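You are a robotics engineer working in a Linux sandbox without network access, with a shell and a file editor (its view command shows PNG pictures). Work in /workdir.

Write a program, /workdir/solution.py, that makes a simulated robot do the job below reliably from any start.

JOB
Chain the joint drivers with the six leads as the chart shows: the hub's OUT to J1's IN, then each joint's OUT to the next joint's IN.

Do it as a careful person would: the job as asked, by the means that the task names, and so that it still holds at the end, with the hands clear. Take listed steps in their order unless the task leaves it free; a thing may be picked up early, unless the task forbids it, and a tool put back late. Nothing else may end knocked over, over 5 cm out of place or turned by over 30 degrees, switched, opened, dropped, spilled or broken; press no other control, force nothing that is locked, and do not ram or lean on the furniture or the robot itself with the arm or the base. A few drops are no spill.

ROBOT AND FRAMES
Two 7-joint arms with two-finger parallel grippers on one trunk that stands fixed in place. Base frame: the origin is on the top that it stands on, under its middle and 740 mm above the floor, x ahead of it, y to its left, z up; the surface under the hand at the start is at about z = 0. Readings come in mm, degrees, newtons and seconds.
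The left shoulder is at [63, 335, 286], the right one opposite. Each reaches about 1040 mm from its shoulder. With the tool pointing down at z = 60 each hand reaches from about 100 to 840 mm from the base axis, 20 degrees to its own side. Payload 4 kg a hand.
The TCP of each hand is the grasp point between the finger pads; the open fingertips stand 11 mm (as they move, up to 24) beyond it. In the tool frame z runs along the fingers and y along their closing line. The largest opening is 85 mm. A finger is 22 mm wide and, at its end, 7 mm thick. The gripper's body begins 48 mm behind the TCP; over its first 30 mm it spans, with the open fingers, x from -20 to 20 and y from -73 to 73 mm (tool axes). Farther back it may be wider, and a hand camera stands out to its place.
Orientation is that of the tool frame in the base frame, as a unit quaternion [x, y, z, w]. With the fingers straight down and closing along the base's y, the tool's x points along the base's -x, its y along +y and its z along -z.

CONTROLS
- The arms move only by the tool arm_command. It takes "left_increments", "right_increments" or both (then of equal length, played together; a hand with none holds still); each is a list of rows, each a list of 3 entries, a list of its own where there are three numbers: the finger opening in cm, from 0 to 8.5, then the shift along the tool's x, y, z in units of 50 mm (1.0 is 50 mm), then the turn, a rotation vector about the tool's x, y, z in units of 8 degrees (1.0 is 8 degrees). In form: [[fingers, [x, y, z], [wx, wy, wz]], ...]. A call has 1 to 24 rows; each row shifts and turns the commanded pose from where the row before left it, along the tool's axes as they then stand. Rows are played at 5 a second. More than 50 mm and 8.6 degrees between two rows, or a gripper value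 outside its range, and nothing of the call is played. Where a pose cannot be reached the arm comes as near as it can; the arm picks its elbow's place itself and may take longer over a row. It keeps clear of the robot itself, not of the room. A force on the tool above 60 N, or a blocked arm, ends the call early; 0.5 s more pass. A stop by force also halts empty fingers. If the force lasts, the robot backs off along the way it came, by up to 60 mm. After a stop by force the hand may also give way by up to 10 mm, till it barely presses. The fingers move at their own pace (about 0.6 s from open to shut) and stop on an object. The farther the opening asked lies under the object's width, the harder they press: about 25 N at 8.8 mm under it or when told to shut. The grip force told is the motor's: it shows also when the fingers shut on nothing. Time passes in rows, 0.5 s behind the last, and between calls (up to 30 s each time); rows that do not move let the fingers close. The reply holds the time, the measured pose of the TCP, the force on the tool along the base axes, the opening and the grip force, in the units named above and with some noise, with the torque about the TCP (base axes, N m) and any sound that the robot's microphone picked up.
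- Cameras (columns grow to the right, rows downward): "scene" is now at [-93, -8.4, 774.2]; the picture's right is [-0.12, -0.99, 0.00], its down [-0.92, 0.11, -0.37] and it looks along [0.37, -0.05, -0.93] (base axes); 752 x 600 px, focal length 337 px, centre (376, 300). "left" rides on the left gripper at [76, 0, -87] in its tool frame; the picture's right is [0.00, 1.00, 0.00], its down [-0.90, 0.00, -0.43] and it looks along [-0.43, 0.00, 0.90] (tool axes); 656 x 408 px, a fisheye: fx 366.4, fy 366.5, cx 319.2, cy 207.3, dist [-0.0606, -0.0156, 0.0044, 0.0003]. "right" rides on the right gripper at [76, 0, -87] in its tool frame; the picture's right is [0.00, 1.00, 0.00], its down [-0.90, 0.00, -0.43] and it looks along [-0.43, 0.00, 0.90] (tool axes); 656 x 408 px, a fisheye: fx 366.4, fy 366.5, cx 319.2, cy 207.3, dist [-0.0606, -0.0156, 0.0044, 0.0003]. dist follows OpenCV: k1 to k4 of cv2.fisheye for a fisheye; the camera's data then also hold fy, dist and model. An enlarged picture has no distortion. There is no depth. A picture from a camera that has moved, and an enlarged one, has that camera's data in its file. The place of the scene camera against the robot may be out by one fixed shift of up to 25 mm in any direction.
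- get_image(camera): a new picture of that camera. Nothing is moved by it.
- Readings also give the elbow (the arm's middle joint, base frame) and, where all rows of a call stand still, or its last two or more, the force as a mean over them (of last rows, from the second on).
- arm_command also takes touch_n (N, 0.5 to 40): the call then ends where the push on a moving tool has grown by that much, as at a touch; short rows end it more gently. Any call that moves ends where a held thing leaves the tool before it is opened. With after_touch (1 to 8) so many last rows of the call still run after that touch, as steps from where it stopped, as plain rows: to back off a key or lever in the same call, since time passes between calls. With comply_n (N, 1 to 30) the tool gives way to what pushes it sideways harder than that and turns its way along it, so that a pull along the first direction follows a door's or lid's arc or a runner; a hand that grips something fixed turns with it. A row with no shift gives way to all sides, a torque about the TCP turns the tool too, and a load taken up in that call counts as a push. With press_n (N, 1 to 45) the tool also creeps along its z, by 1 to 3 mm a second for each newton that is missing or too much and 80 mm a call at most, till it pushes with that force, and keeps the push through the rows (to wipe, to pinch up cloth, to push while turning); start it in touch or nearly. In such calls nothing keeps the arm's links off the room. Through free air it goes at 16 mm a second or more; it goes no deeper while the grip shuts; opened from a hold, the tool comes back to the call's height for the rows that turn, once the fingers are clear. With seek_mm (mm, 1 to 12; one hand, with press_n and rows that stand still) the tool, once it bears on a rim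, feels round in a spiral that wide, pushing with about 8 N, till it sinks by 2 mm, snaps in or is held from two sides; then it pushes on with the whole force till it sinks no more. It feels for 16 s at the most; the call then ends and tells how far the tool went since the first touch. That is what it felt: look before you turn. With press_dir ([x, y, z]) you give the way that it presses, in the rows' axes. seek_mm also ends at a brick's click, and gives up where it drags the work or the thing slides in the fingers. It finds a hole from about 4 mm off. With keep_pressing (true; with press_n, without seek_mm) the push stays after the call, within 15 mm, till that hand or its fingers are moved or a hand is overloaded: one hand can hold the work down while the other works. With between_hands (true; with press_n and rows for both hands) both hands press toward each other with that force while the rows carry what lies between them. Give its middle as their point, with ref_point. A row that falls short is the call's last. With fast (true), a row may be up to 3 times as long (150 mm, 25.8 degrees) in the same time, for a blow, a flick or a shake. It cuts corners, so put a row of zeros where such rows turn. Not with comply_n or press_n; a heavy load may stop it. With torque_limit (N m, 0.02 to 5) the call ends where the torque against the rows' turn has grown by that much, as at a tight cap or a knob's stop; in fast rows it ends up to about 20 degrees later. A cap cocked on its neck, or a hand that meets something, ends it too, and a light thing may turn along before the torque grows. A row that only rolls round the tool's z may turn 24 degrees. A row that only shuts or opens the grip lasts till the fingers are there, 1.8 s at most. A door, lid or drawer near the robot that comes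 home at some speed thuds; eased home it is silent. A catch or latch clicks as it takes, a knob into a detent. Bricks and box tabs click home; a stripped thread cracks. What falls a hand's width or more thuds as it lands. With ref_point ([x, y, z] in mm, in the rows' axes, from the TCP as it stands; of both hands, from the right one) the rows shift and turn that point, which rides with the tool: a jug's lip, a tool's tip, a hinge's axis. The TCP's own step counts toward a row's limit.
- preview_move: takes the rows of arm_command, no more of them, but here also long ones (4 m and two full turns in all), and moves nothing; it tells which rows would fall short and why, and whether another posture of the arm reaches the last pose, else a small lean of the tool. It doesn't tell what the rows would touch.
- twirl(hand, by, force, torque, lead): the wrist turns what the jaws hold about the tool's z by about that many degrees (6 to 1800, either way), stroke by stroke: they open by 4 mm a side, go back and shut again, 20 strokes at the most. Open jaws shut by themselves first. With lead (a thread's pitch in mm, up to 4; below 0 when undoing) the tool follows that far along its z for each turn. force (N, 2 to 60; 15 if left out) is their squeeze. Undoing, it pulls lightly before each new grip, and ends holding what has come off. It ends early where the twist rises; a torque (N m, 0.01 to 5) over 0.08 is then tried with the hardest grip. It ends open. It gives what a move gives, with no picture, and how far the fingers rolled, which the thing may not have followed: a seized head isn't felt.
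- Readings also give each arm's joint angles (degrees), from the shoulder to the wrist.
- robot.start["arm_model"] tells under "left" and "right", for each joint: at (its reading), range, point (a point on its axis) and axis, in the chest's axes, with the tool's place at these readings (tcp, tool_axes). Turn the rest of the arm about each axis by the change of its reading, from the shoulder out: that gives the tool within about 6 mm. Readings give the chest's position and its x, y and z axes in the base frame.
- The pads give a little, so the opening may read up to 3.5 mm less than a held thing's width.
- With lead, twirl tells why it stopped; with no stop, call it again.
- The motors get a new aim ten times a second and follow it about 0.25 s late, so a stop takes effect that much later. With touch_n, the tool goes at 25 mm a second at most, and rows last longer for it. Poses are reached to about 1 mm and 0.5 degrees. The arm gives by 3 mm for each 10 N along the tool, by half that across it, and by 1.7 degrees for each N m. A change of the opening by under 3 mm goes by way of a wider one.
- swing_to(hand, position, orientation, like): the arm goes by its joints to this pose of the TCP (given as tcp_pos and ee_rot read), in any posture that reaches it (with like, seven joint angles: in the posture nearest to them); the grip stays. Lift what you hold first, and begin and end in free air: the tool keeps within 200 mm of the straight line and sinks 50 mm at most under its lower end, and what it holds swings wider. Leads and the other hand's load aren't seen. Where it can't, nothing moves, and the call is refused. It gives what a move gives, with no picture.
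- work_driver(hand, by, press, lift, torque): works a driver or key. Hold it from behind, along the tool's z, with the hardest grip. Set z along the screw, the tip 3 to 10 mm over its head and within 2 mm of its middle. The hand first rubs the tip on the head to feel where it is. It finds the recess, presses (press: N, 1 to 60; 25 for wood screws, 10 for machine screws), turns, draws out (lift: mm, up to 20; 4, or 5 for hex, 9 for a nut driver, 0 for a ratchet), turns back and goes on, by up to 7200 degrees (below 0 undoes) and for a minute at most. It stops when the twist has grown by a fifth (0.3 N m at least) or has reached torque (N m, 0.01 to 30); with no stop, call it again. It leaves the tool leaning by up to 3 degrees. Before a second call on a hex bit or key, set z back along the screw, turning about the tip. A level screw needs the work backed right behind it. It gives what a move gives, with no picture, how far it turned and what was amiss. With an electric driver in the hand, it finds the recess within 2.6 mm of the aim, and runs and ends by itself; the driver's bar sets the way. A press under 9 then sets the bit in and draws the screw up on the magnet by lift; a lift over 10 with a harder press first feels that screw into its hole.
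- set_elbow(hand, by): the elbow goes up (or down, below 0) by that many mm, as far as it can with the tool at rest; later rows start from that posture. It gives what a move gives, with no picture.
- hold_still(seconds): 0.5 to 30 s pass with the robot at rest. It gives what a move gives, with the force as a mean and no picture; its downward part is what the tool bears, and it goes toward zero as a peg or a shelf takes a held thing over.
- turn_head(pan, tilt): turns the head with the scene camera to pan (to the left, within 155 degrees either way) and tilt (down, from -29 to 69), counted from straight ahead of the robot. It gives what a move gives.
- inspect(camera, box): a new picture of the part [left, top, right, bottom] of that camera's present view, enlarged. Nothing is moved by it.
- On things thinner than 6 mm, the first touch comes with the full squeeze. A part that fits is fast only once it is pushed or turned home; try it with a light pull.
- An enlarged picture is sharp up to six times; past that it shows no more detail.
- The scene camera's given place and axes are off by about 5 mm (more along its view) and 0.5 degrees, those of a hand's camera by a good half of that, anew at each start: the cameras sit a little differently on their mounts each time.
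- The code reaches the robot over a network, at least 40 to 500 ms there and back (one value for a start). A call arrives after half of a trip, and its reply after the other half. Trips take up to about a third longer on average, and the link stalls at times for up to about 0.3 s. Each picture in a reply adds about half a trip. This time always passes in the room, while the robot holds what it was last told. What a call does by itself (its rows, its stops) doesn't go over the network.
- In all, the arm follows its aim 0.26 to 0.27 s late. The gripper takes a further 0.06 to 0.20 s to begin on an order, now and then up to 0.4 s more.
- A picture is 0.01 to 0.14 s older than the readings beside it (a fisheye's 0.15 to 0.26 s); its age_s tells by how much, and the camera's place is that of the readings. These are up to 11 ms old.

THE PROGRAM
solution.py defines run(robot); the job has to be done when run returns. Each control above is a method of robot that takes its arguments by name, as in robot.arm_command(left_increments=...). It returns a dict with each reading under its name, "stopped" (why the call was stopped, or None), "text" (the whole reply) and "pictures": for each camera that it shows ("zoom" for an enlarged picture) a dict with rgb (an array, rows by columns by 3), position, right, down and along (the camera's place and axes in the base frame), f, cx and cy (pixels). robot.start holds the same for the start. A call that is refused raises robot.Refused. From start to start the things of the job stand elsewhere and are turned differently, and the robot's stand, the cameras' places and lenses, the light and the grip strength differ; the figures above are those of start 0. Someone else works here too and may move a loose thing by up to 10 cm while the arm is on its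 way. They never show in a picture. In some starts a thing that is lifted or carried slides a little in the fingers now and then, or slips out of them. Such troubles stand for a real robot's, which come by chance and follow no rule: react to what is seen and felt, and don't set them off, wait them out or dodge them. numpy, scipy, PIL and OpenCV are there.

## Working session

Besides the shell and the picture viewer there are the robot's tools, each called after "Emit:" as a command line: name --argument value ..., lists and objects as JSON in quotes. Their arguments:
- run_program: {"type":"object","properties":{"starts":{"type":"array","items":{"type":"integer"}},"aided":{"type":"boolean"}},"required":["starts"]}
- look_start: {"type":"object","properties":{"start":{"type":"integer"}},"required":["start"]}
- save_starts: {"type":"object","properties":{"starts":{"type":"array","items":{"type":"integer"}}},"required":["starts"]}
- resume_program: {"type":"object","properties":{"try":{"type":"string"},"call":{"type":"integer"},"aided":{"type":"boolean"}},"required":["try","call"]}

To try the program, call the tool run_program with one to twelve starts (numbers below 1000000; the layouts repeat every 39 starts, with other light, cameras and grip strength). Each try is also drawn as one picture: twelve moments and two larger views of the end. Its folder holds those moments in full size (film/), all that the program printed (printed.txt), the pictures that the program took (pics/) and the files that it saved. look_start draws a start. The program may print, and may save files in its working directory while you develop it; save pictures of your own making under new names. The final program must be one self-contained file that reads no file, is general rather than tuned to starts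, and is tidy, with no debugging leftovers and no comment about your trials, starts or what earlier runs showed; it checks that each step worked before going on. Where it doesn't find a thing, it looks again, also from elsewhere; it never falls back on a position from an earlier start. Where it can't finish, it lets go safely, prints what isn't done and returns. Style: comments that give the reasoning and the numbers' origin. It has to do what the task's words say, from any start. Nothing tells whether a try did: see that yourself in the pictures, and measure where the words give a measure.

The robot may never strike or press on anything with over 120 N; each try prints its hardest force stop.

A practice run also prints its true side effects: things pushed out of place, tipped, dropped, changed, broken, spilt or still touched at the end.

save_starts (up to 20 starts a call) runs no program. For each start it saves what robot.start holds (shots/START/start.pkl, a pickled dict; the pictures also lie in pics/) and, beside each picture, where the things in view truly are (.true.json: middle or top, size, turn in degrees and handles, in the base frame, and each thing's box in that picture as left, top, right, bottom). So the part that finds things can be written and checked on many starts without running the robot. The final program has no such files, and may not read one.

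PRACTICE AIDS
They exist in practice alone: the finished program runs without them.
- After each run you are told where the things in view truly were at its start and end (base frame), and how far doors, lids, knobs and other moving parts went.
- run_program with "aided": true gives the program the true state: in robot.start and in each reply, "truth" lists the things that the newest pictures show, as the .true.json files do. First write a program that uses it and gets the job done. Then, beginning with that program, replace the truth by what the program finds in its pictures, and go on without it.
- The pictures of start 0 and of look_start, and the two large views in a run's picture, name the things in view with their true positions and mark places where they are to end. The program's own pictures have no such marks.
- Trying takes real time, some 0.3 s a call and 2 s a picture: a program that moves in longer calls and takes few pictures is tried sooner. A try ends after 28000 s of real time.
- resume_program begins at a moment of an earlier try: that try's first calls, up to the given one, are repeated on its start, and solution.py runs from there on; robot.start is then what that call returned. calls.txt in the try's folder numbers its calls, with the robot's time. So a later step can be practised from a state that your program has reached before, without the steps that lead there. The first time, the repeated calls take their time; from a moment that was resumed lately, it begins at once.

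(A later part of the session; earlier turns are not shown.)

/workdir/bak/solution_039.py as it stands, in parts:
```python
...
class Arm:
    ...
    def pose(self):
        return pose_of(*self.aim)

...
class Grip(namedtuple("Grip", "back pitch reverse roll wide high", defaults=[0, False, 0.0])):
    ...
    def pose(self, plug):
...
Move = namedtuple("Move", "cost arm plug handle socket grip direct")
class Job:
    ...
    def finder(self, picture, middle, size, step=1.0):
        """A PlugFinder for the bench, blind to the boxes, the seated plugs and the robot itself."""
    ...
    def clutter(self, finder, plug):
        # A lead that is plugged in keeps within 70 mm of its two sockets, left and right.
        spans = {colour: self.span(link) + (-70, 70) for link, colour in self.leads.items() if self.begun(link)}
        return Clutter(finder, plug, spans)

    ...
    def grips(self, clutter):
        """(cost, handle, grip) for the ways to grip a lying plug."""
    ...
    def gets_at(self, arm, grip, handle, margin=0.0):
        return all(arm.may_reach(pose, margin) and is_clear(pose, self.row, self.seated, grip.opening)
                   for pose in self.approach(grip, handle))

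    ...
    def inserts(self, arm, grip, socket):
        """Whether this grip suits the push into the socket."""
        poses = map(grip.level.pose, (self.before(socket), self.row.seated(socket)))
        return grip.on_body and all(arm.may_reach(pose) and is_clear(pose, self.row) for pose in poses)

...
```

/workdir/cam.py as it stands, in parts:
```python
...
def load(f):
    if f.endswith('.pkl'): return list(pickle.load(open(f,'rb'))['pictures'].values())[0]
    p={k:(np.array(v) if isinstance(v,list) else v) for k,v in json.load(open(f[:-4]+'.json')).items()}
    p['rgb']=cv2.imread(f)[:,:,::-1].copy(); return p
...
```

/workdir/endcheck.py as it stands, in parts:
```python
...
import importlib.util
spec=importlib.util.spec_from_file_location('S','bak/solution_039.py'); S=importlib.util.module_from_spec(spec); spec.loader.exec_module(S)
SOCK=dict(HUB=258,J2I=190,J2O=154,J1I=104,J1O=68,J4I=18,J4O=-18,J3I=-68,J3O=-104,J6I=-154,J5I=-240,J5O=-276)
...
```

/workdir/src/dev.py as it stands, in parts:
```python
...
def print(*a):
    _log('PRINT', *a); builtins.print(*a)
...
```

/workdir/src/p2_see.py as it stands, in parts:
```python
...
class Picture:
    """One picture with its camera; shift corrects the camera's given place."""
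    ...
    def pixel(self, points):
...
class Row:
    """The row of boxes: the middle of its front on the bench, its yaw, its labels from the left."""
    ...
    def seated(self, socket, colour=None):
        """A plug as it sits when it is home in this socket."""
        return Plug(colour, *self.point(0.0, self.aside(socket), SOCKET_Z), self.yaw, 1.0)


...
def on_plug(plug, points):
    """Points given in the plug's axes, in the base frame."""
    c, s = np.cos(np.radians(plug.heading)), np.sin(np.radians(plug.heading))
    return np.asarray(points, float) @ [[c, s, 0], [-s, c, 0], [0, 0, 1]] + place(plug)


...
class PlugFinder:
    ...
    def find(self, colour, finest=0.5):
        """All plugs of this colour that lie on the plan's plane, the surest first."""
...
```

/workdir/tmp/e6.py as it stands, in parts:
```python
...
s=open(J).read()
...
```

```bash
cd /workdir && python3 - <<'E'
from PIL import Image, ImageDraw
d='runs/041_start1030/pics/'
ids=[537,559,582,597,618,683,698,716,747,771,795,860,891,918,935,950,981,1054,1081,1103,1127,1147,1173,1195,1260,1286,1306,1327,1352,1417,1444,1471]
W,H=220,200
im=Image.new('RGB',(W*7,H*5))
for k,i in enumerate(ids):
    p=Image.open(d+'%d_left.png'%i).convert('RGB').crop((210,140,430,340))
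    ImageDraw.Draw(p).text((3,3),str(i),fill='cyan'); im.paste(p,(k%7*W,k//7*H))
im.save('tmp/m1030.png')
E
python3 - <<'E'
L=[l.split() for l in open('/workdir/runs/041_start1030/calls.txt')]
print(L[:3])
out=[];prev=0
ab=dict(arm_command='a',preview_move='p',get_image='\nIMG',swing_to='SW',inspect='z')
for l in L:
    if not l[0].isdigit(): print(l); continue
    n,t=int(l[0]),float(l[1])
    if 490<n<1010:
        k=ab.get(l[3],l[3])
        out.append(k+('[%d@%d]'%(n,t) if 'IMG' in k else '' if k=='p' else '%.1f'%(t-prev))+' '.join(l[4:]))
    prev=t
print(' '.join(out))
E
cat src/dev.py
```

```text
[['1', '1.6', 's', 'arm_command'], ['2', '2.5', 's', 'arm_command'], ['3', '3.6', 's', 'arm_command']]
a1.1 a3.2 a1.1 a6.3 a3.2 a0.9 a1.3 p a3.1 a0.8 a1.1 
IMG[502@739] p p a1.4 a0.9 a1.1 
IMG[508@743] p p p a2.6 a0.9 a1.1 a3.5 a0.9 a1.1 a6.3 a6.3 a3.5 a1.0 a0.9 a1.1 p a2.7 
IMG[526@776] p p a1.5 
IMG[530@779] p a2.8 a3.3 a6.3 a6.3 a3.3 a1.1 p a2.9 
IMG[540@806] p p a1.6 
IMG[544@808] p a5.5 a3.1 a3.5 a6.3 a6.3 a3.5 a1.2 a0.9 a1.1 p a5.5 a3.1 a0.9 a1.0 
IMG[560@851] p p a1.5 
IMG[564@853] p a2.9 a3.5 a6.3 a6.3 a3.3 a1.8 a0.9 a1.1 a3.1 a0.9 a1.1 SW4.6 SW5.6 p a3.7 a0.9 a1.1 a3.5 a0.8 a1.1 a1.7 a2.1 p a5.5 a5.4 a5.5 a3.3 a0.9 a1.1 a2.7 a2.7 a5.5 a2.0 a0.9 a1.1 a1.9 a2.3 a1.1 a3.1 a1.9 a1.6 a3.5 a1.5 a2.5 a0.9 a1.1 SW2.8 SW5.6 p a3.2 a0.9 a1.1 
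IMG[618@982] p a2.1 a0.9 a1.1 
IMG[623@987] p p a1.7 
IMG[627@989] p a2.7 a3.5 a6.3 a6.3 a3.5 a1.1 p a2.7 
IMG[637@1016] p p a1.5 
IMG[641@1019] p a3.0 a0.9 a1.1 a3.5 a6.3 a6.2 a3.3 a1.3 p a3.0 a0.9 a1.1 
IMG[655@1050] p p a1.5 
IMG[659@1052] p p a5.5 a4.9 a0.9 a1.1 a2.9 a6.3 a6.3 a1.4 a0.9 a1.1 a6.3 a6.3 a3.3 a1.1 p p a5.7 a4.7 a0.8 a1.1 
IMG[682@1114] p p a1.5 a0.9 a1.1 
IMG[688@1119] p p a5.5 a4.9 a0.9 a1.1 a3.3 a6.2 a6.3 a3.3 a0.9 a1.1 a1.1 a0.9 p a5.5 a3.1 
IMG[706@1164] p p a1.6 a0.9 a1.1 
IMG[712@1168] p p a5.5 a5.1 a3.5 a6.3 a6.3 a3.5 a0.8 a1.1 a1.1 a0.9 a1.1 p a5.6 a3.3 a0.9 a1.1 
IMG[731@1215] p p a1.6 
IMG[735@1218] p a2.7 a3.6 a6.3 a6.3 a3.5 a1.7 a2.9 a0.8 a1.1 SW5.7 SW5.6 p a3.7 a0.9 a1.1 a3.5 a0.8 a1.1 a1.7 a2.1 p a5.5 a5.5 a5.4 a3.3 a0.9 a1.3 a2.7 a2.7 a5.5 a2.1 a0.8 a1.1 a1.9 a2.3 a0.9 a1.1 a1.0 a3.1 a1.9 a1.7 a3.5 a0.9 a1.5 a2.4 a0.9 a1.1 a0.9 SW2.9 SW5.6 p a3.2 
IMG[789@1348] p a1.9 
IMG[792@1350] p p a1.7 a0.8 a1.1 
IMG[798@1355] p p a5.5 a5.7 a0.9 a1.1 a2.9 a0.9 a1.1 a6.2 a6.3 a2.1 a6.3 a6.3 a3.5 a0.9 a1.1 a1.0 p p a5.6 a4.7 a0.9 
IMG[822@1419] p p a1.5 a0.9 a1.1 
IMG[828@1424] p p a5.5 a5.1 a0.9 a1.0 a2.9 a0.9 a1.1 a6.3 a6.3 a1.7 a6.3 a6.3 a3.4 a1.1 p a5.5 a3.2 a0.9 a1.1 
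IMG[850@1484] p p a1.5 
IMG[854@1486] p a2.9 a3.5 a0.9 a1.1 a6.2 a6.3 a3.5 a1.1 a0.9 p a2.8 
IMG[867@1517] p p a1.4 
IMG[871@1519] p a3.1 a3.3 a6.3 a6.3 a3.3 a1.2 p a3.2 
IMG[881@1547] p p a1.5 
IMG[885@1549] p p a5.5 a5.1 a0.9 a1.1 a2.9 a0.9 a1.0 a6.3 a6.3 a1.7 a6.3 a6.3 a3.4 a0.9 a1.1 a1.1 p a5.7 a3.2 a0.9 a1.1 
IMG[909@1612] p p a1.5 a0.9 a1.1 
IMG[915@1616] p p a5.5 a5.1 a0.9 a1.0 a3.3 a6.3 a6.3 a3.3 a1.7 a0.9 a1.0 a5.5 a3.3 SW4.9 SW5.5 p a3.7 a3.4 a0.9 a2.1 a2.1 a0.9 a1.1 p a5.5 a5.5 a5.4 a3.3 a0.9 a1.1 a2.7 a0.9 a1.1 a2.6 a5.5 a2.1 a0.9 a1.1 a1.9 a2.3 a1.1 a3.0 a1.9 a1.7 a3.3 a0.9 a1.1 a1.5 a0.9 a1.0 a2.5 a0.9 a1.1 SW2.8 SW5.6 p a3.1 a0.9 
IMG[976@1763] p a1.9 a0.9 a1.1 
IMG[981@1767] p p a1.7 a0.9 a1.0 
IMG[987@1772] p a2.3 a2.9 a6.3 a6.2 a1.7 a0.9 a1.1 a6.3 a6.3 a3.5 a0.9 a1.0 a1.1 a0.9 a1.1 p a2.3 a0.9 
IMG[1007@1818] p p


# ======================= DEV ONLY =======================
import pickle, time, traceback, builtins
np.set_printoptions(precision=1, suppress=True, linewidth=250)
_LOG = open('dev.log', 'w')
def _log(*a):
    builtins.print(*a, file=_LOG, flush=True)
def print(*a):
    _log('PRINT', *a); builtins.print(*a)
def _f(v):
    if isinstance(v, Plug): return f'{(v.colour or "-")[:3]}({v.x:.1f},{v.y:.1f},{v.z:.0f},h{v.heading:.1f},s{v.score:.2f})'
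    if isinstance(v, Pose): return f'P({v.point[0]:.1f},{v.point[1]:.1f},{v.point[2]:.1f},y{v.yaw:.0f},p{v.pitch:.0f})'
    if isinstance(v, Move): return f'M({v.cost:.1f} {v.arm.hand} {_f(v.plug)} {v.socket} {_f(v.grip)} {v.direct})'
    if isinstance(v, Clutter): return 'C:' + _f(v.plug)
    if isinstance(v, Grip): return 'G'+str((*v[:3],v.wide))+(f'r{v.roll}' if v.roll else '')+(f'+{v.high:.1f}' if v.high else '')
    if isinstance(v, Arm): return v.hand
    if isinstance(v, (PlugFinder, Picture, Job)): return '_'
    if isinstance(v, Row): return f'Row({v.middle},{v.yaw:.2f})'
    if isinstance(v, (list, tuple)): return '[' + ' '.join(map(_f, v)) + ']'
    if isinstance(v, (float, np.floating)): return f'{v:.1f}'
    return str(v)
class _Robot:
    def __init__(s, r):
        s._r = r; s.start = r.start; s.Refused = r.Refused; s.n = 0; s.t = 0; s.stops = []; s.pops = 0; s.cut = False
    def __getattr__(s, name):
        fn = getattr(s._r, name)
        def call(**kw):
            s.n += 1
            if s.t > DEV_LIMIT and not s.cut:
                s.cut = True; raise s.Refused('dev time limit')
            try: r = fn(**kw)
            except s.Refused as e:
                _log(f'   #{s.n} {name} REFUSED {e}'); raise
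            h = kw.get('hand') or ('left' if 'left_increments' in kw else 'right')
            if 't' in r and h + '_tcp_pos' in r:
                s.t = r['t']
                extra = [l for l in r['text'].split('\n') if not l.startswith(('t:', 'left', 'right', 'chest', 'head'))]
                s.pops += 'pop' in r['text']
                _log(f'   #{s.n} t{r["t"]:.0f} {name[:5]} {h[0]}', {k: v for k, v in kw.items() if k in ('touch_n', 'press_n', 'seek_mm')} or '', np.array(r[h + '_tcp_pos']), 'F', np.array(r[h + '_contact_force']), 'w', r[h + '_grip_width'], 'q', np.round(r[h + '_joint angles']).astype(int), r['stopped'] or '', ' / '.join(extra)[:200])
            elif name == 'preview_move':
                _log(f'   #{s.n} preview {h[0]}', r['text'][:200].replace('\n', ' / '))
            else:
                _log(f'   #{s.n} {name} {kw}')
            return r
        return call
_count = {}
def _trace(cls, name):
    fn = getattr(cls, name)
    def w(*a, **k):
        _log('>', name, *map(_f, a[1:]), k or '')
        r = fn(*a, **k)
        _log('<', name, _f(r))
        _count[name] = _count.get(name, 0) + 1
        return r
    setattr(cls, name, w)
for _n in DEV_TRACE:
    if hasattr(Job, _n): _trace(Job, _n)
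_run = run
_init = Job.__init__
def _keep(self, robot):
    global _job
    _job = self; _init(self, robot)
Job.__init__ = _keep
def run(robot):
    r = _Robot(robot)
    try:
        _run(r)
    except Exception:
        _log(traceback.format_exc()); builtins.print(traceback.format_exc()[-600:])
    try:
        _log('ROW', _f(_job.row), [a.camera_error for a in _job.arms])
        z = robot.inspect(camera='scene', box=[200, 190, 560, 450])['pictures']['zoom']['rgb']
        cv2.imwrite('end.png', np.asarray(z)[:, :, ::-1])
    except Exception:
        _log(traceback.format_exc())
    builtins.print('seated', len(_job.seated), 'pops', r.pops, 't', int(r.t), *[f'{k}:{v}' for k, v in _count.items() if k in ('plug_in', 'insert', 'put_down', 'slide_out', 'push_home', 'fetch', 'start_over')], 'tried', len(_job.tried))
```

View /workdir/tmp/m1030.png

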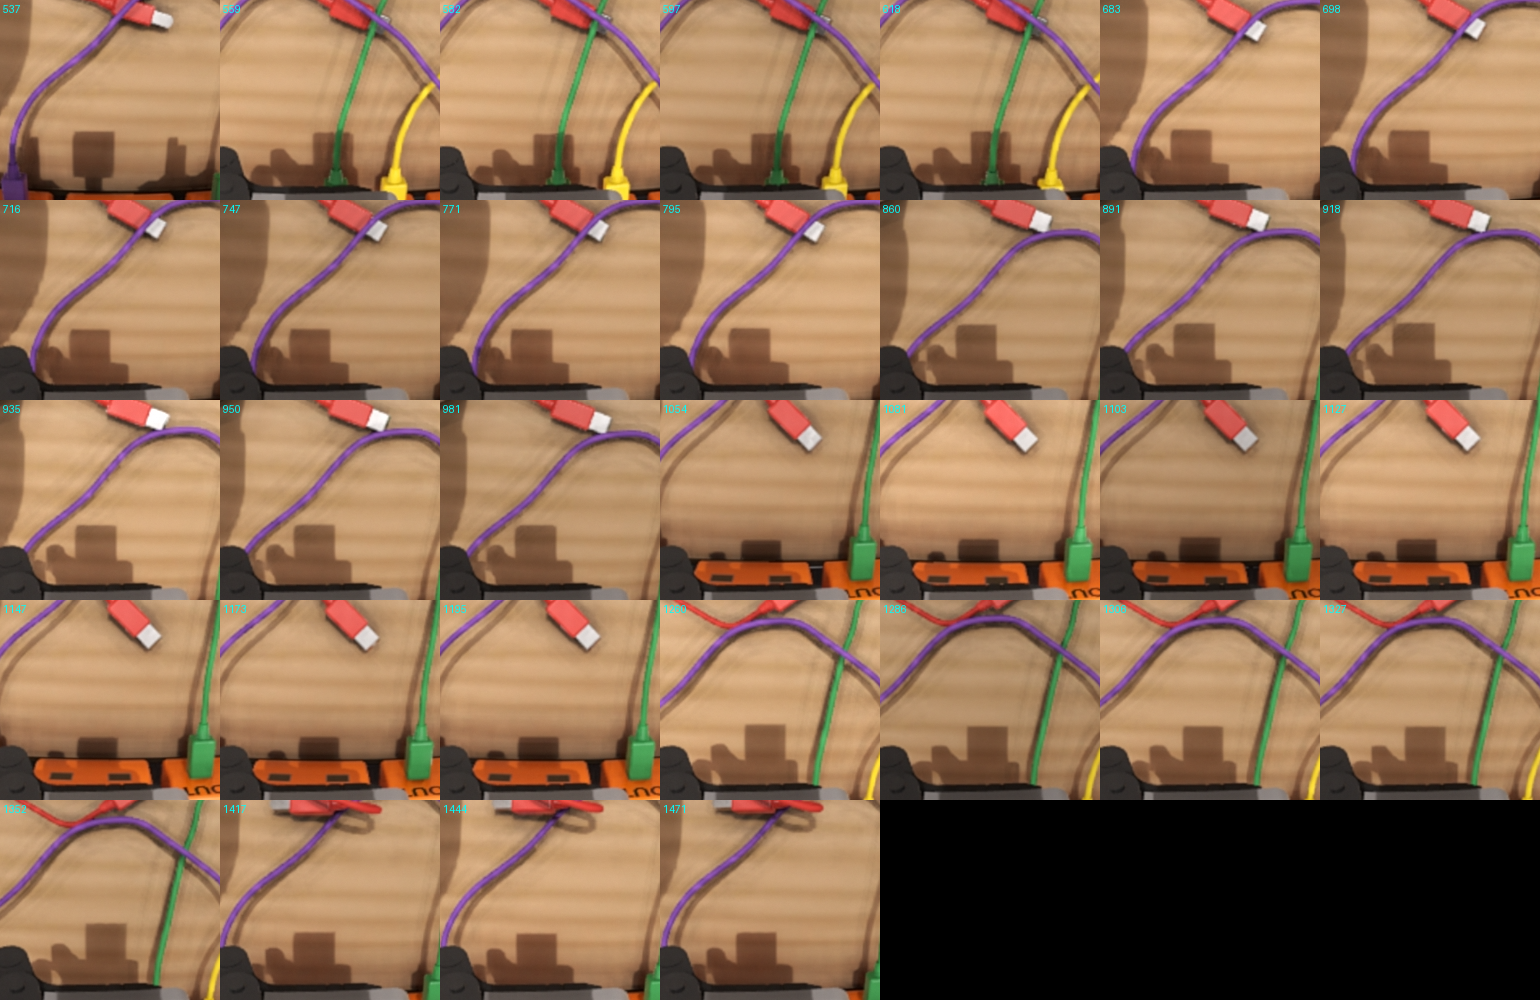

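```bash
cd /workdir && python3 - <<'E'
from PIL import Image, ImageDraw
d='runs/041_start1030/pics/'
ids=['414_left','438_left','442_left','451_right','471_right','477_right','526_left','531_left','1054_left']
W,H=492,306
im=Image.new('RGB',(W*3,H*3))
for k,i in enumerate(ids):
    p=Image.open(d+'%s.png'%i).convert('RGB').resize((W,H))
    ImageDraw.Draw(p).text((3,3),str(i),fill='cyan'); im.paste(p,(k%3*W,k//3*H))
im.save('tmp/m1030.png')
E
python3 - <<'E'
for run,lo,hi in (('041_start1030',385,530),):
  L=[l.split() for l in open('/workdir/runs/%s/calls.txt'%run)]
  out=[];prev=0
  ab=dict(arm_command='a',preview_move='p',get_image='\nIMG',swing_to='SW',inspect='z')
  for l in L:
    n,t=int(l[0]),float(l[1])
    if lo<n<hi:
        k=ab.get(l[3],l[3])
        out.append(k+('[%d@%d]'%(n,t) if 'IMG' in k else '' if k=='p' else '%.1f'%(t-prev))+('(#%d)'%n if k=='SW' else ''))
    prev=t
  print(' '.join(out))
E
```

```text
a1.1 a3.1 a1.8 a1.7 a3.5 p a1.4 
IMG[393@552] p a2.7 
IMG[396@555] a2.7 a0.9 a1.1 SW5.0(#400) SW5.5(#401) p p a2.5 
IMG[405@574] p a1.5 a0.9 a1.1 a3.4 a1.7 p a2.5 a0.9 a1.1 a3.5 a1.9 a3.4 a1.1 p a1.7 a0.9 a1.1 
IMG[424@602] p p a1.5 a0.9 a1.1 
IMG[430@606] p a1.2 a2.9 a2.1 a1.9 a1.7 a0.9 a1.1 a1.9 p a5.5 a5.5 a5.5 a2.9 a0.9 a1.0 a5.5 a3.1 a0.9 a1.1 a2.7 a5.5 a2.1 a0.8 a1.1 a1.9 a0.9 a2.3 a1.1 a3.1 a1.9 a1.6 a3.5 a1.5 a0.9 a1.1 a2.5 a0.8 a1.1 SW2.8(#470) SW5.6(#471) p a3.2 a0.9 a1.1 
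IMG[476@703] p a1.8 a0.9 a1.1 
IMG[481@707] p p a1.7 a0.9 a1.1 
IMG[487@712] p a3.1 a0.9 a1.1 a3.2 a1.1 a6.3 a3.2 a0.9 a1.3 p a3.1 a0.8 a1.1 
IMG[502@739] p p a1.4 a0.9 a1.1 
IMG[508@743] p p p a2.6 a0.9 a1.1 a3.5 a0.9 a1.1 a6.3 a6.3 a3.5 a1.0 a0.9 a1.1 p a2.7 
IMG[526@776] p p a1.5
```

View /workdir/tmp/m1030.png

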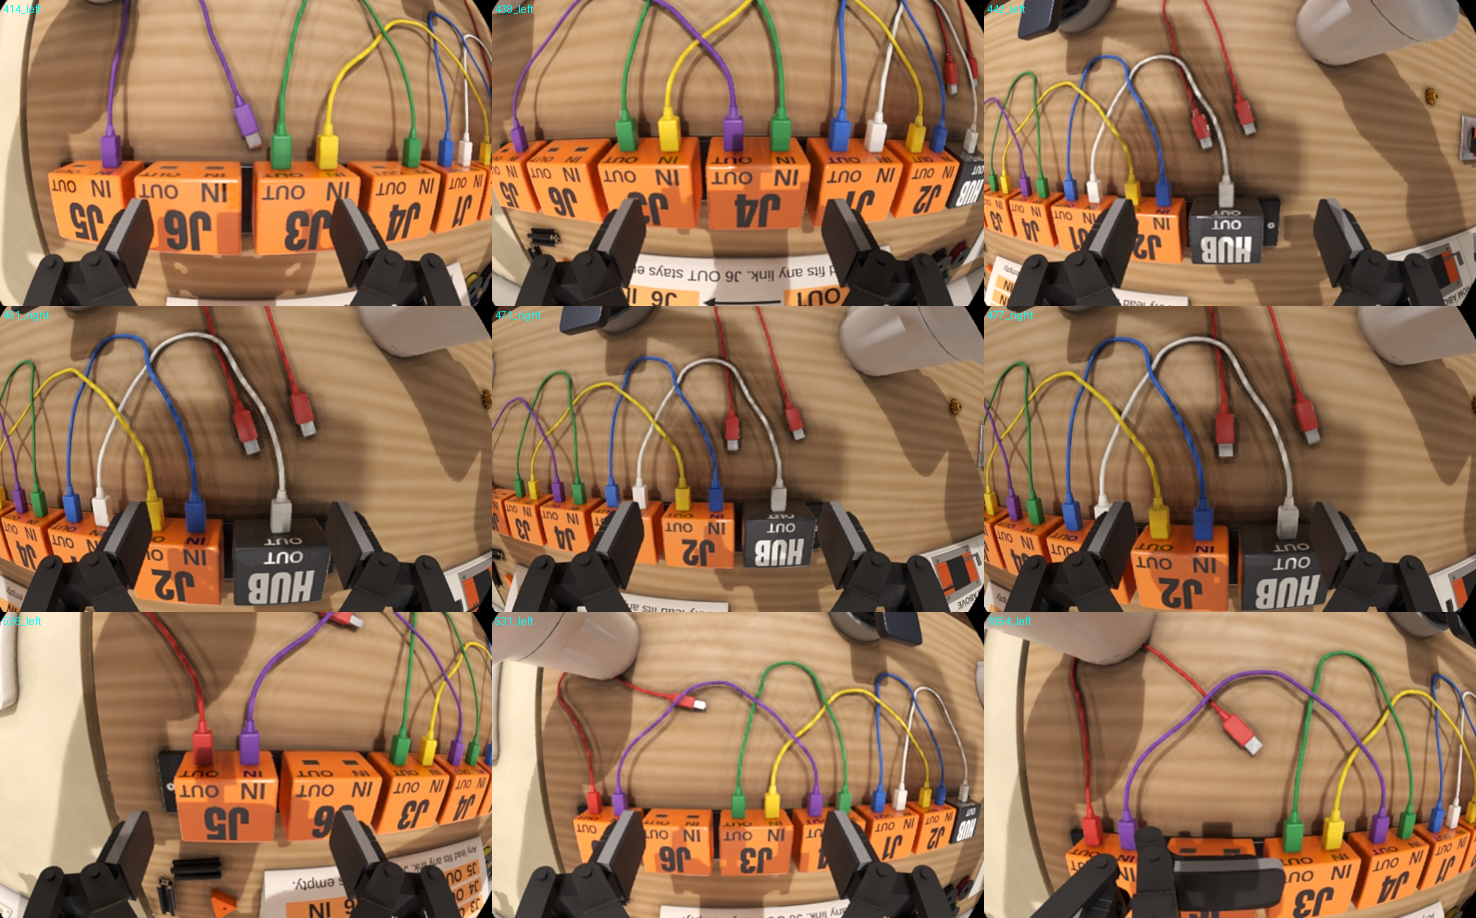

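```bash
cd /workdir && sed -n '/^class Clutter/,$p' src/p2_see.py; cat > tmp/re1030.py <<'E'
import json, numpy as np, importlib.util, pickle, glob
from PIL import Image
spec=importlib.util.spec_from_file_location('S','bak/solution_039.py'); S=importlib.util.module_from_spec(spec); spec.loader.exec_module(S)
d='runs/041_start1030/pics/'
def pic(n):
    j=json.load(open(d+n+'.json')); j['rgb']=np.array(Image.open(d+n+'.png').convert('RGB')); return S.Picture(j)
class R: start=pickle.load(open(sorted(glob.glob('shots/*/start.pkl'))[0],'rb'))
job=S.Job(R); job.row=S.Row((268,-60),0.0,['HUB','J2','J1','J4','J3','J6','J5'])
for l,c in zip(S.LINKS,['white','blue','yellow','green','purple','red']):
    job.leads[l]=c
    for s in l: job.seated[s]=c
del job.seated[('J6','IN')]
job.arm=job.arms[1]; job.arm.finger_outlines=lambda:[]
P=pic('537_left'); x,y,_=P.eye
f=job.finder(P,(x-20,y),(240,300),0.7); pl=f.find('red',0.25); print(pl)
cl=job.clutter(f,pl[0]); sock=('J6','IN')
mv=[S.Move(c+8*(not dr),a,cl.plug,h,sock,g,dr) for c,h,g in job.grips(cl) for a in job.arms for dr in {False,g.on_body}]
mv.sort(key=lambda m:m.cost+2.5*(m.arm is not job.arm)); n=0
for m in mv:
    if job.gets_at(m.arm,m.grip,m.handle) and (not m.direct or job.inserts(m.arm,m.grip,sock)):
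        print(round(m.cost,1),m.arm.hand,m.grip,m.direct,np.round(m.grip.pose(m.handle).point,1),round(m.handle.heading), P.pixel(S.on_plug(m.handle,[-m.grip.back,0,0])).round()); n+=1
        if n>10: break
im=Image.new('RGB',(1312,816))
for k,n in enumerate(['537_left','553_left','559_left']): im.paste(Image.open(d+n+'.png'),(k%2*656,k//2*408))
im.paste(Image.open('runs/041_start1030/film/05_728s.png').crop((330,120,530,245)).resize((656,408),Image.LANCZOS),(656,408))
im.save('tmp/m1030.png')
E
python3 tmp/re1030.py
```

```text
class Clutter:
    """What lies round one plug, apart from that plug and its own stretch of cable.

    The cable of a lead that is plugged in hangs up to 42 mm over the bench. Caught between the
    fingers it hooks on the pads and tears its plug out, so it counts for much more than a loose one.
    """

    def __init__(self, finder, plug, spans):
        self.finder, self.plug, plan = finder, plug, finder.plan
        self.course, self.shows = finder.follow(plug)
        # The plug's outline is taken 2 mm wide all round, for its blurred edge.
        swollen = np.array([corners(np.add(part, (-2, 2, 2, 2, 0, 0))) for part in (NOSE, BODY, BOOT)])
        parts, window = finder.outline(plug, swollen)
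        nose, itself = np.zeros((2, *plan.seen.shape), np.uint8)
        nose[window], itself[window] = parts[0] > 0.5, np.max(parts, axis=0) > 0.5
        cv2.polylines(itself, [plan.cell(self.course).round().astype(np.int32)], False, 1, round(9 / plan.step))

        def wider_than(mm, layer):
            return cv2.morphologyEx(layer.astype(np.uint8), cv2.MORPH_OPEN, np.ones((round(mm / plan.step),) * 2)) > 0

        self.loose, self.hanging = np.zeros((2, *plan.seen.shape), bool)
        for name in LEADS:
            # The nose is as colourless as the white lead.
            shows = (finder.shares[name] > 0.6) & ((itself if name == plug.colour else nose * (name == "white")) == 0)
            # A colour fringe is thinner than a cable's 4 mm, a patch of glare wider than a plug's 15.
            shows = wider_than(2, shows) & ~wider_than(30, shows)
            low, high = spans.get(name, (0, 0))
            hangs = (plan.points[..., 1] > low) & (plan.points[..., 1] < high)
            self.hanging |= shows & hangs
            self.loose |= shows & ~hangs
        self.plugs = wider_than(9, self.loose | self.hanging)

    def holds(self):
        """(handle, back) for each place to grip: the body, the nose, and the cable every 10 mm.

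        On the cable, the handle is where the plug would lie if the cable ran straight on from there.
        """
        holds = [(self.plug, back) for back in (14, 17, 20, REAR, 3, -12)]
        for i in range(3, len(self.course) - 2, 2):
            if all(self.shows[i - 1:i + 1]):
                dx, dy, _ = self.course[i - 2] - self.course[i + 2]
                handle = Plug(self.plug.colour, *self.course[i, :2], LYING_Z, np.degrees(np.arctan2(dy, dx)), 0.0)
                holds.append((drawn_out(handle, -30 - 5 * i), 30 + 5 * i))
        return holds

    def area(self, layer, points):
        """Square mm of a layer that show within the outline of these points."""
        (mask,), window = self.finder.outline(Plug(None, 0.0, 0.0, 0.0, 0.0, 0.0), np.array([points]))
        return float((mask * layer[window]).sum()) * self.finder.plan.step ** 2

    def in_the_way(self, handle, grip, goal=None):
        """The cost of what the fingers meet as they come down for this grip and then slide to the goal."""
        def space(half_width, top):
            lean = np.tan(np.radians(grip.pitch))
            box = [(x - grip.back + lean * z, y, z - LYING_Z)
                   for x in (-13, 13) for y in (-half_width, half_width) for z in (4, top)]
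            return np.vstack([on_plug(end, box) for end in (handle, goal or handle)])

        # On the body the tips pass over loose cables beside it; on the cable they would pinch them.
        inner = grip.opening / 2
        return (min(self.area(self.hanging, space(inner + 5, 42)), 80) / 2.5
                + self.area(self.loose, space(inner + 4 if grip.on_cable else 7, 12)) / 8
                + self.area(self.plugs, space(inner + 9, 12)) / 5)

    def covers(self, plug, back):
        """Square mm of other leads that lie over the plug ahead of fingers that grip this far back."""
        box = [(x, y, z) for x in (max(11 - back, BOOT[0]), 12) for y in (-10, 10) for z in (0, 30)]
        flat = np.multiply(box, (1, 0.6, 0.2))
        return self.area(self.hanging, on_plug(plug, box)) + self.area(self.loose, on_plug(plug, flat))

    def crossed(self, spot):
        """Square mm of hanging cable in a strip from the plug to this spot."""
        return self.area(self.hanging, np.vstack([on_plug(p, corners(BODY)) for p in (self.plug, spot)]))

    def crowding(self, spot):
        """The cost of picking the plug up again from this spot."""
        unseen = self.area(~self.finder.plan.seen, on_plug(spot, corners((-34, 12, 12, 12, 0, 0))))
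        near = self.area(self.loose | self.hanging, on_plug(spot, corners((-40, 14, 26, 26, 0, 0))))
        return self.in_the_way(spot, Grip(17, 0, False)) + self.covers(spot, 17) / 10 + near / 100 + unseen / 200


[Plug(colour='red', x=np.float64(146.10031323800465), y=np.float64(-213.1399335867421), z=np.float64(6.7), heading=74.0, score=0.8507194147855591), Plug(colour='red', x=np.float64(138.26602030728557), y=np.float64(-406.18921700368105), z=np.float64(6.7), heading=-123.5, score=0.4884088025154301)]
13.5 left Grip(back=-12, pitch=0, reverse=False, roll=0, wide=False, high=0.0) False [ 149.4 -201.6   28.5] 74 [378. 161.]
14.5 left Grip(back=-12, pitch=10, reverse=False, roll=0, wide=False, high=0.0) False [ 150.5 -197.7   28.1] 74 [378. 161.]
15.0 left Grip(back=-12, pitch=15, reverse=False, roll=0, wide=False, high=0.0) False [ 151.1 -195.8   27.7] 74 [378. 161.]
15.7 left Grip(back=-12, pitch=22, reverse=False, roll=0, wide=False, high=0.0) False [ 151.8 -193.1   27.9] 74 [378. 161.]
16.5 left Grip(back=-12, pitch=0, reverse=True, roll=0, wide=False, high=0.0) False [ 149.4 -201.6   28.5] 74 [378. 161.]
16.5 left Grip(back=-12, pitch=30, reverse=False, roll=0, wide=False, high=0.0) False [ 152.6 -190.3   27.9] 74 [378. 161.]
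17.4 left Grip(back=-12, pitch=22, reverse=False, roll=0, wide=True, high=0.0) False [ 151.8 -193.1   27.9] 74 [378. 161.]
17.5 left Grip(back=-12, pitch=10, reverse=True, roll=0, wide=False, high=0.0) False [ 150.5 -197.7   28.1] 74 [378. 161.]
18.0 left Grip(back=-12, pitch=15, reverse=True, roll=0, wide=False, high=0.0) False [ 151.1 -195.8   27.7] 74 [378. 161.]
18.2 left Grip(back=-12, pitch=15, reverse=False, roll=0, wide=True, high=0.0) False [ 151.1 -195.8   27.7] 74 [378. 161.]
15.7 right Grip(back=-12, pitch=22, reverse=False, roll=0, wide=False, high=0.0) False [ 151.8 -193.1   27.9] 74 [378. 161.]
```

View /workdir/tmp/m1030.png

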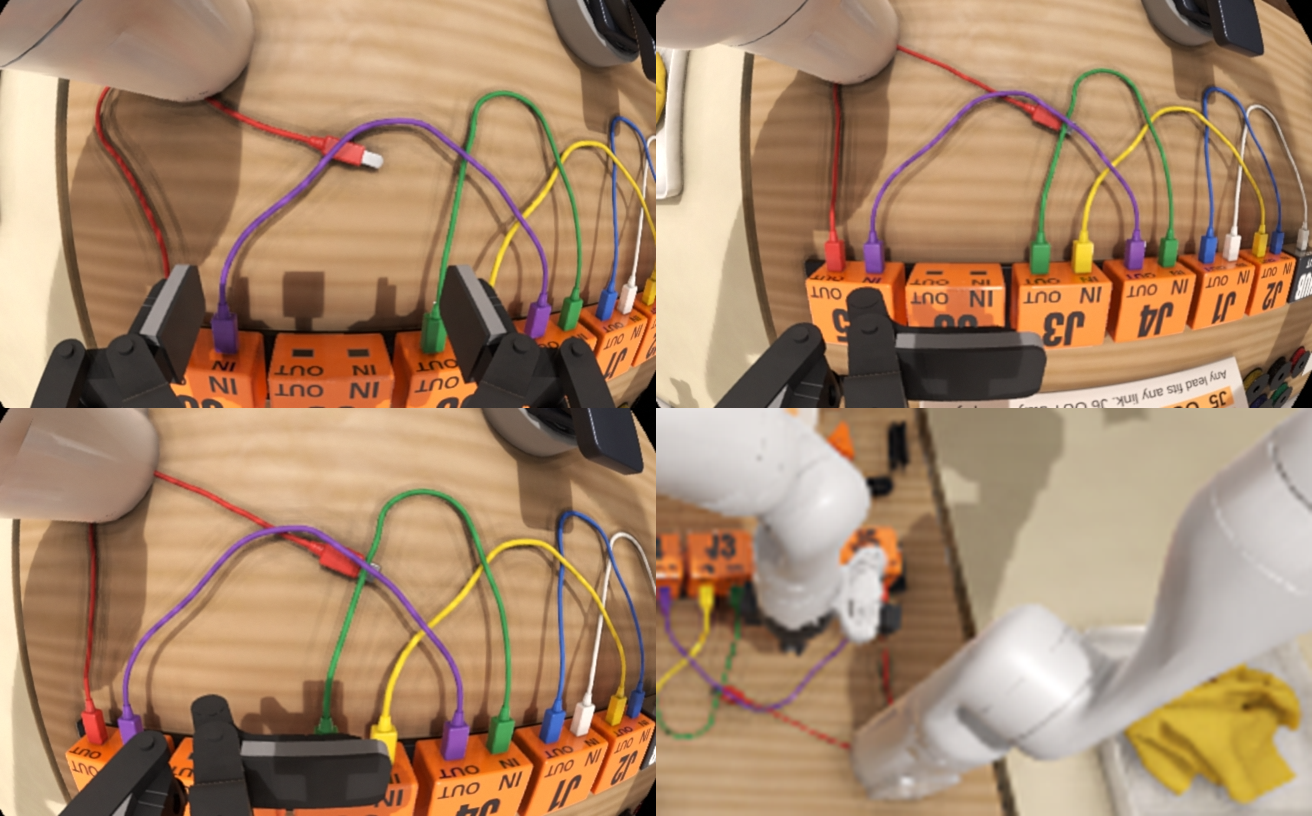

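```bash
cd /workdir && cat > tmp/closef.py <<'E'
import glob,re,numpy as np,collections
rows=[]
for f in sorted(glob.glob('runs/0[23]*_start*/dev.log')):
    L=open(f).read().split('\n')
    for i,l in enumerate(L):
        if l.startswith('> pick'):
            g=re.search(r'G\((\S+), (\S+), (\w+), (\w+)\)(r-?\d+)?',l)
            if not g: continue
            j=i+1
            while j<len(L) and not L[j].startswith('< pick'): j+=1
            if j>=len(L) or j-i<3: continue
            def P(s):
                m=re.search(r'\[([^\]]*)\] F \[([^\]]*)\] w (\S+)',s)
                return (np.array(m.group(1).split(),float),np.array(m.group(2).split(),float),float(m.group(3))) if m else None
            a,b=P(L[j-2]),P(L[j-1])
            if not a or not b or 'touch_n' in L[j-1]: continue
            back=float(re.sub(r'[^\d.]','',g.group(1).replace('np.float64','').replace('np.int64','')))
            kind='cable' if back>25 else 'body' if back>8 else 'nose'
            rows.append((kind,g.group(4),f.split('/')[1],g.group(0),a[1][2],b[1],a[2],b[2],a[0][2],b[0][2],'touch' in L[j-2].split(' q ')[-1]))
for k in ('body','nose','cable'):
  for w in ('True','False'):
    r=[x for x in rows if x[0]==k and x[1]==w]
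    if r: print(k,'wide',w,len(r),'|F| after closing pct 50/90/99/max',np.percentile([np.linalg.norm(x[5]) for x in r],[50,90,99,100]).round(1))
for x in sorted(rows,key=lambda x:-np.linalg.norm(x[5]))[:15]: print(x)
E
python3 tmp/closef.py
```

```text
body wide True 1500 |F| after closing pct 50/90/99/max [ 0.8  1.4  3.  28. ]
body wide False 280 |F| after closing pct 50/90/99/max [0.9 1.8 3.7 8.6]
nose wide True 28 |F| after closing pct 50/90/99/max [1.  4.1 5.2 5.2]
nose wide False 31 |F| after closing pct 50/90/99/max [1.  1.4 1.8 1.8]
cable wide True 262 |F| after closing pct 50/90/99/max [0.8 1.4 4.5 6.4]
cable wide False 98 |F| after closing pct 50/90/99/max [ 0.8  3.9  8.5 10.5]
('body', 'True', '033_start411', 'G(14, 22, False, True)', np.float64(0.2), array([-27.5,  -0.7,  -5. ]), 32.5, 14.7, np.float64(28.0), np.float64(28.8), False)
('cable', 'False', '030_start216', 'G(105, -20, False, False)', np.float64(9.7), array([-3.5, -2.2,  9.6]), 10.9, 2.3, np.float64(29.6), np.float64(29.5), False)
('body', 'True', '032_start138', 'G(17, 0, False, True)', np.float64(8.7), array([-0.9, -1.1,  8.8]), 31.8, 15.1, np.float64(30.0), np.float64(30.6), False)
('body', 'False', '030_start109', 'G(14, 0, False, False)', np.float64(9.2), array([ 1.1, -1.1,  8.5]), 22.0, 15.3, np.float64(30.4), np.float64(30.3), False)
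('cable', 'False', '031_start177', 'G(105, -20, False, False)', np.float64(6.3), array([1.3, 3.6, 7.5]), 10.8, 3.6, np.float64(29.4), np.float64(29.2), False)
('cable', 'False', '029_start138', 'G(75, 0, False, False)', np.float64(5.4), array([1.6, 2.6, 7.6]), 10.9, 3.3, np.float64(27.2), np.float64(27.1), False)
('cable', 'False', '029_start70', 'G(115, 30, False, False)', np.float64(7.8), array([-0.1, -3.7,  6.8]), 10.8, 0.1, np.float64(29.6), np.float64(29.1), False)
('cable', 'False', '027_start29', 'G(75, 0, False, False)', np.float64(7.2), array([ 0.8, -3.4,  6.9]), 11.1, 2.9, np.float64(27.3), np.float64(27.0), False)
('body', 'False', '033_start294', 'G(14, 0, False, False)', np.float64(8.8), array([-0.2,  0. ,  7.7]), 22.6, 14.6, np.float64(30.8), np.float64(30.9), False)
('cable', 'False', '020_start5', 'G(105, 10, True, False)', np.float64(6.4), array([0.6, 3.5, 6.5]), 11.2, 0.0, np.float64(29.0), np.float64(28.5), False)
('body', 'True', '025_start13', 'G(14, 40, False, True)', np.float64(7.1), array([ 0. , -2.5,  6.9]), 32.2, 14.9, np.float64(28.1), np.float64(28.5), False)
('cable', 'True', '038_start294', 'G(95, 0, False, True)', np.float64(5.9), array([-1.9,  2.6,  5.5]), 21.1, 2.3, np.float64(26.8), np.float64(26.9), False)
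('cable', 'False', '033_start372', 'G(105, -20, False, False)', np.float64(6.1), array([1.3, 0.8, 6.1]), 10.4, 3.3, np.float64(29.6), np.float64(29.5), False)
('body', 'False', '029_start70', 'G(24, -10, False, False)', np.float64(4.3), array([2.4, 0.4, 4.9]), 22.6, 10.8, np.float64(28.6), np.float64(29.1), False)
('cable', 'False', '031_start177', 'G(105, -20, True, False)', np.float64(4.7), array([2.5, 1.7, 4.3]), 10.8, 2.8, np.float64(29.4), np.float64(29.3), False)
```

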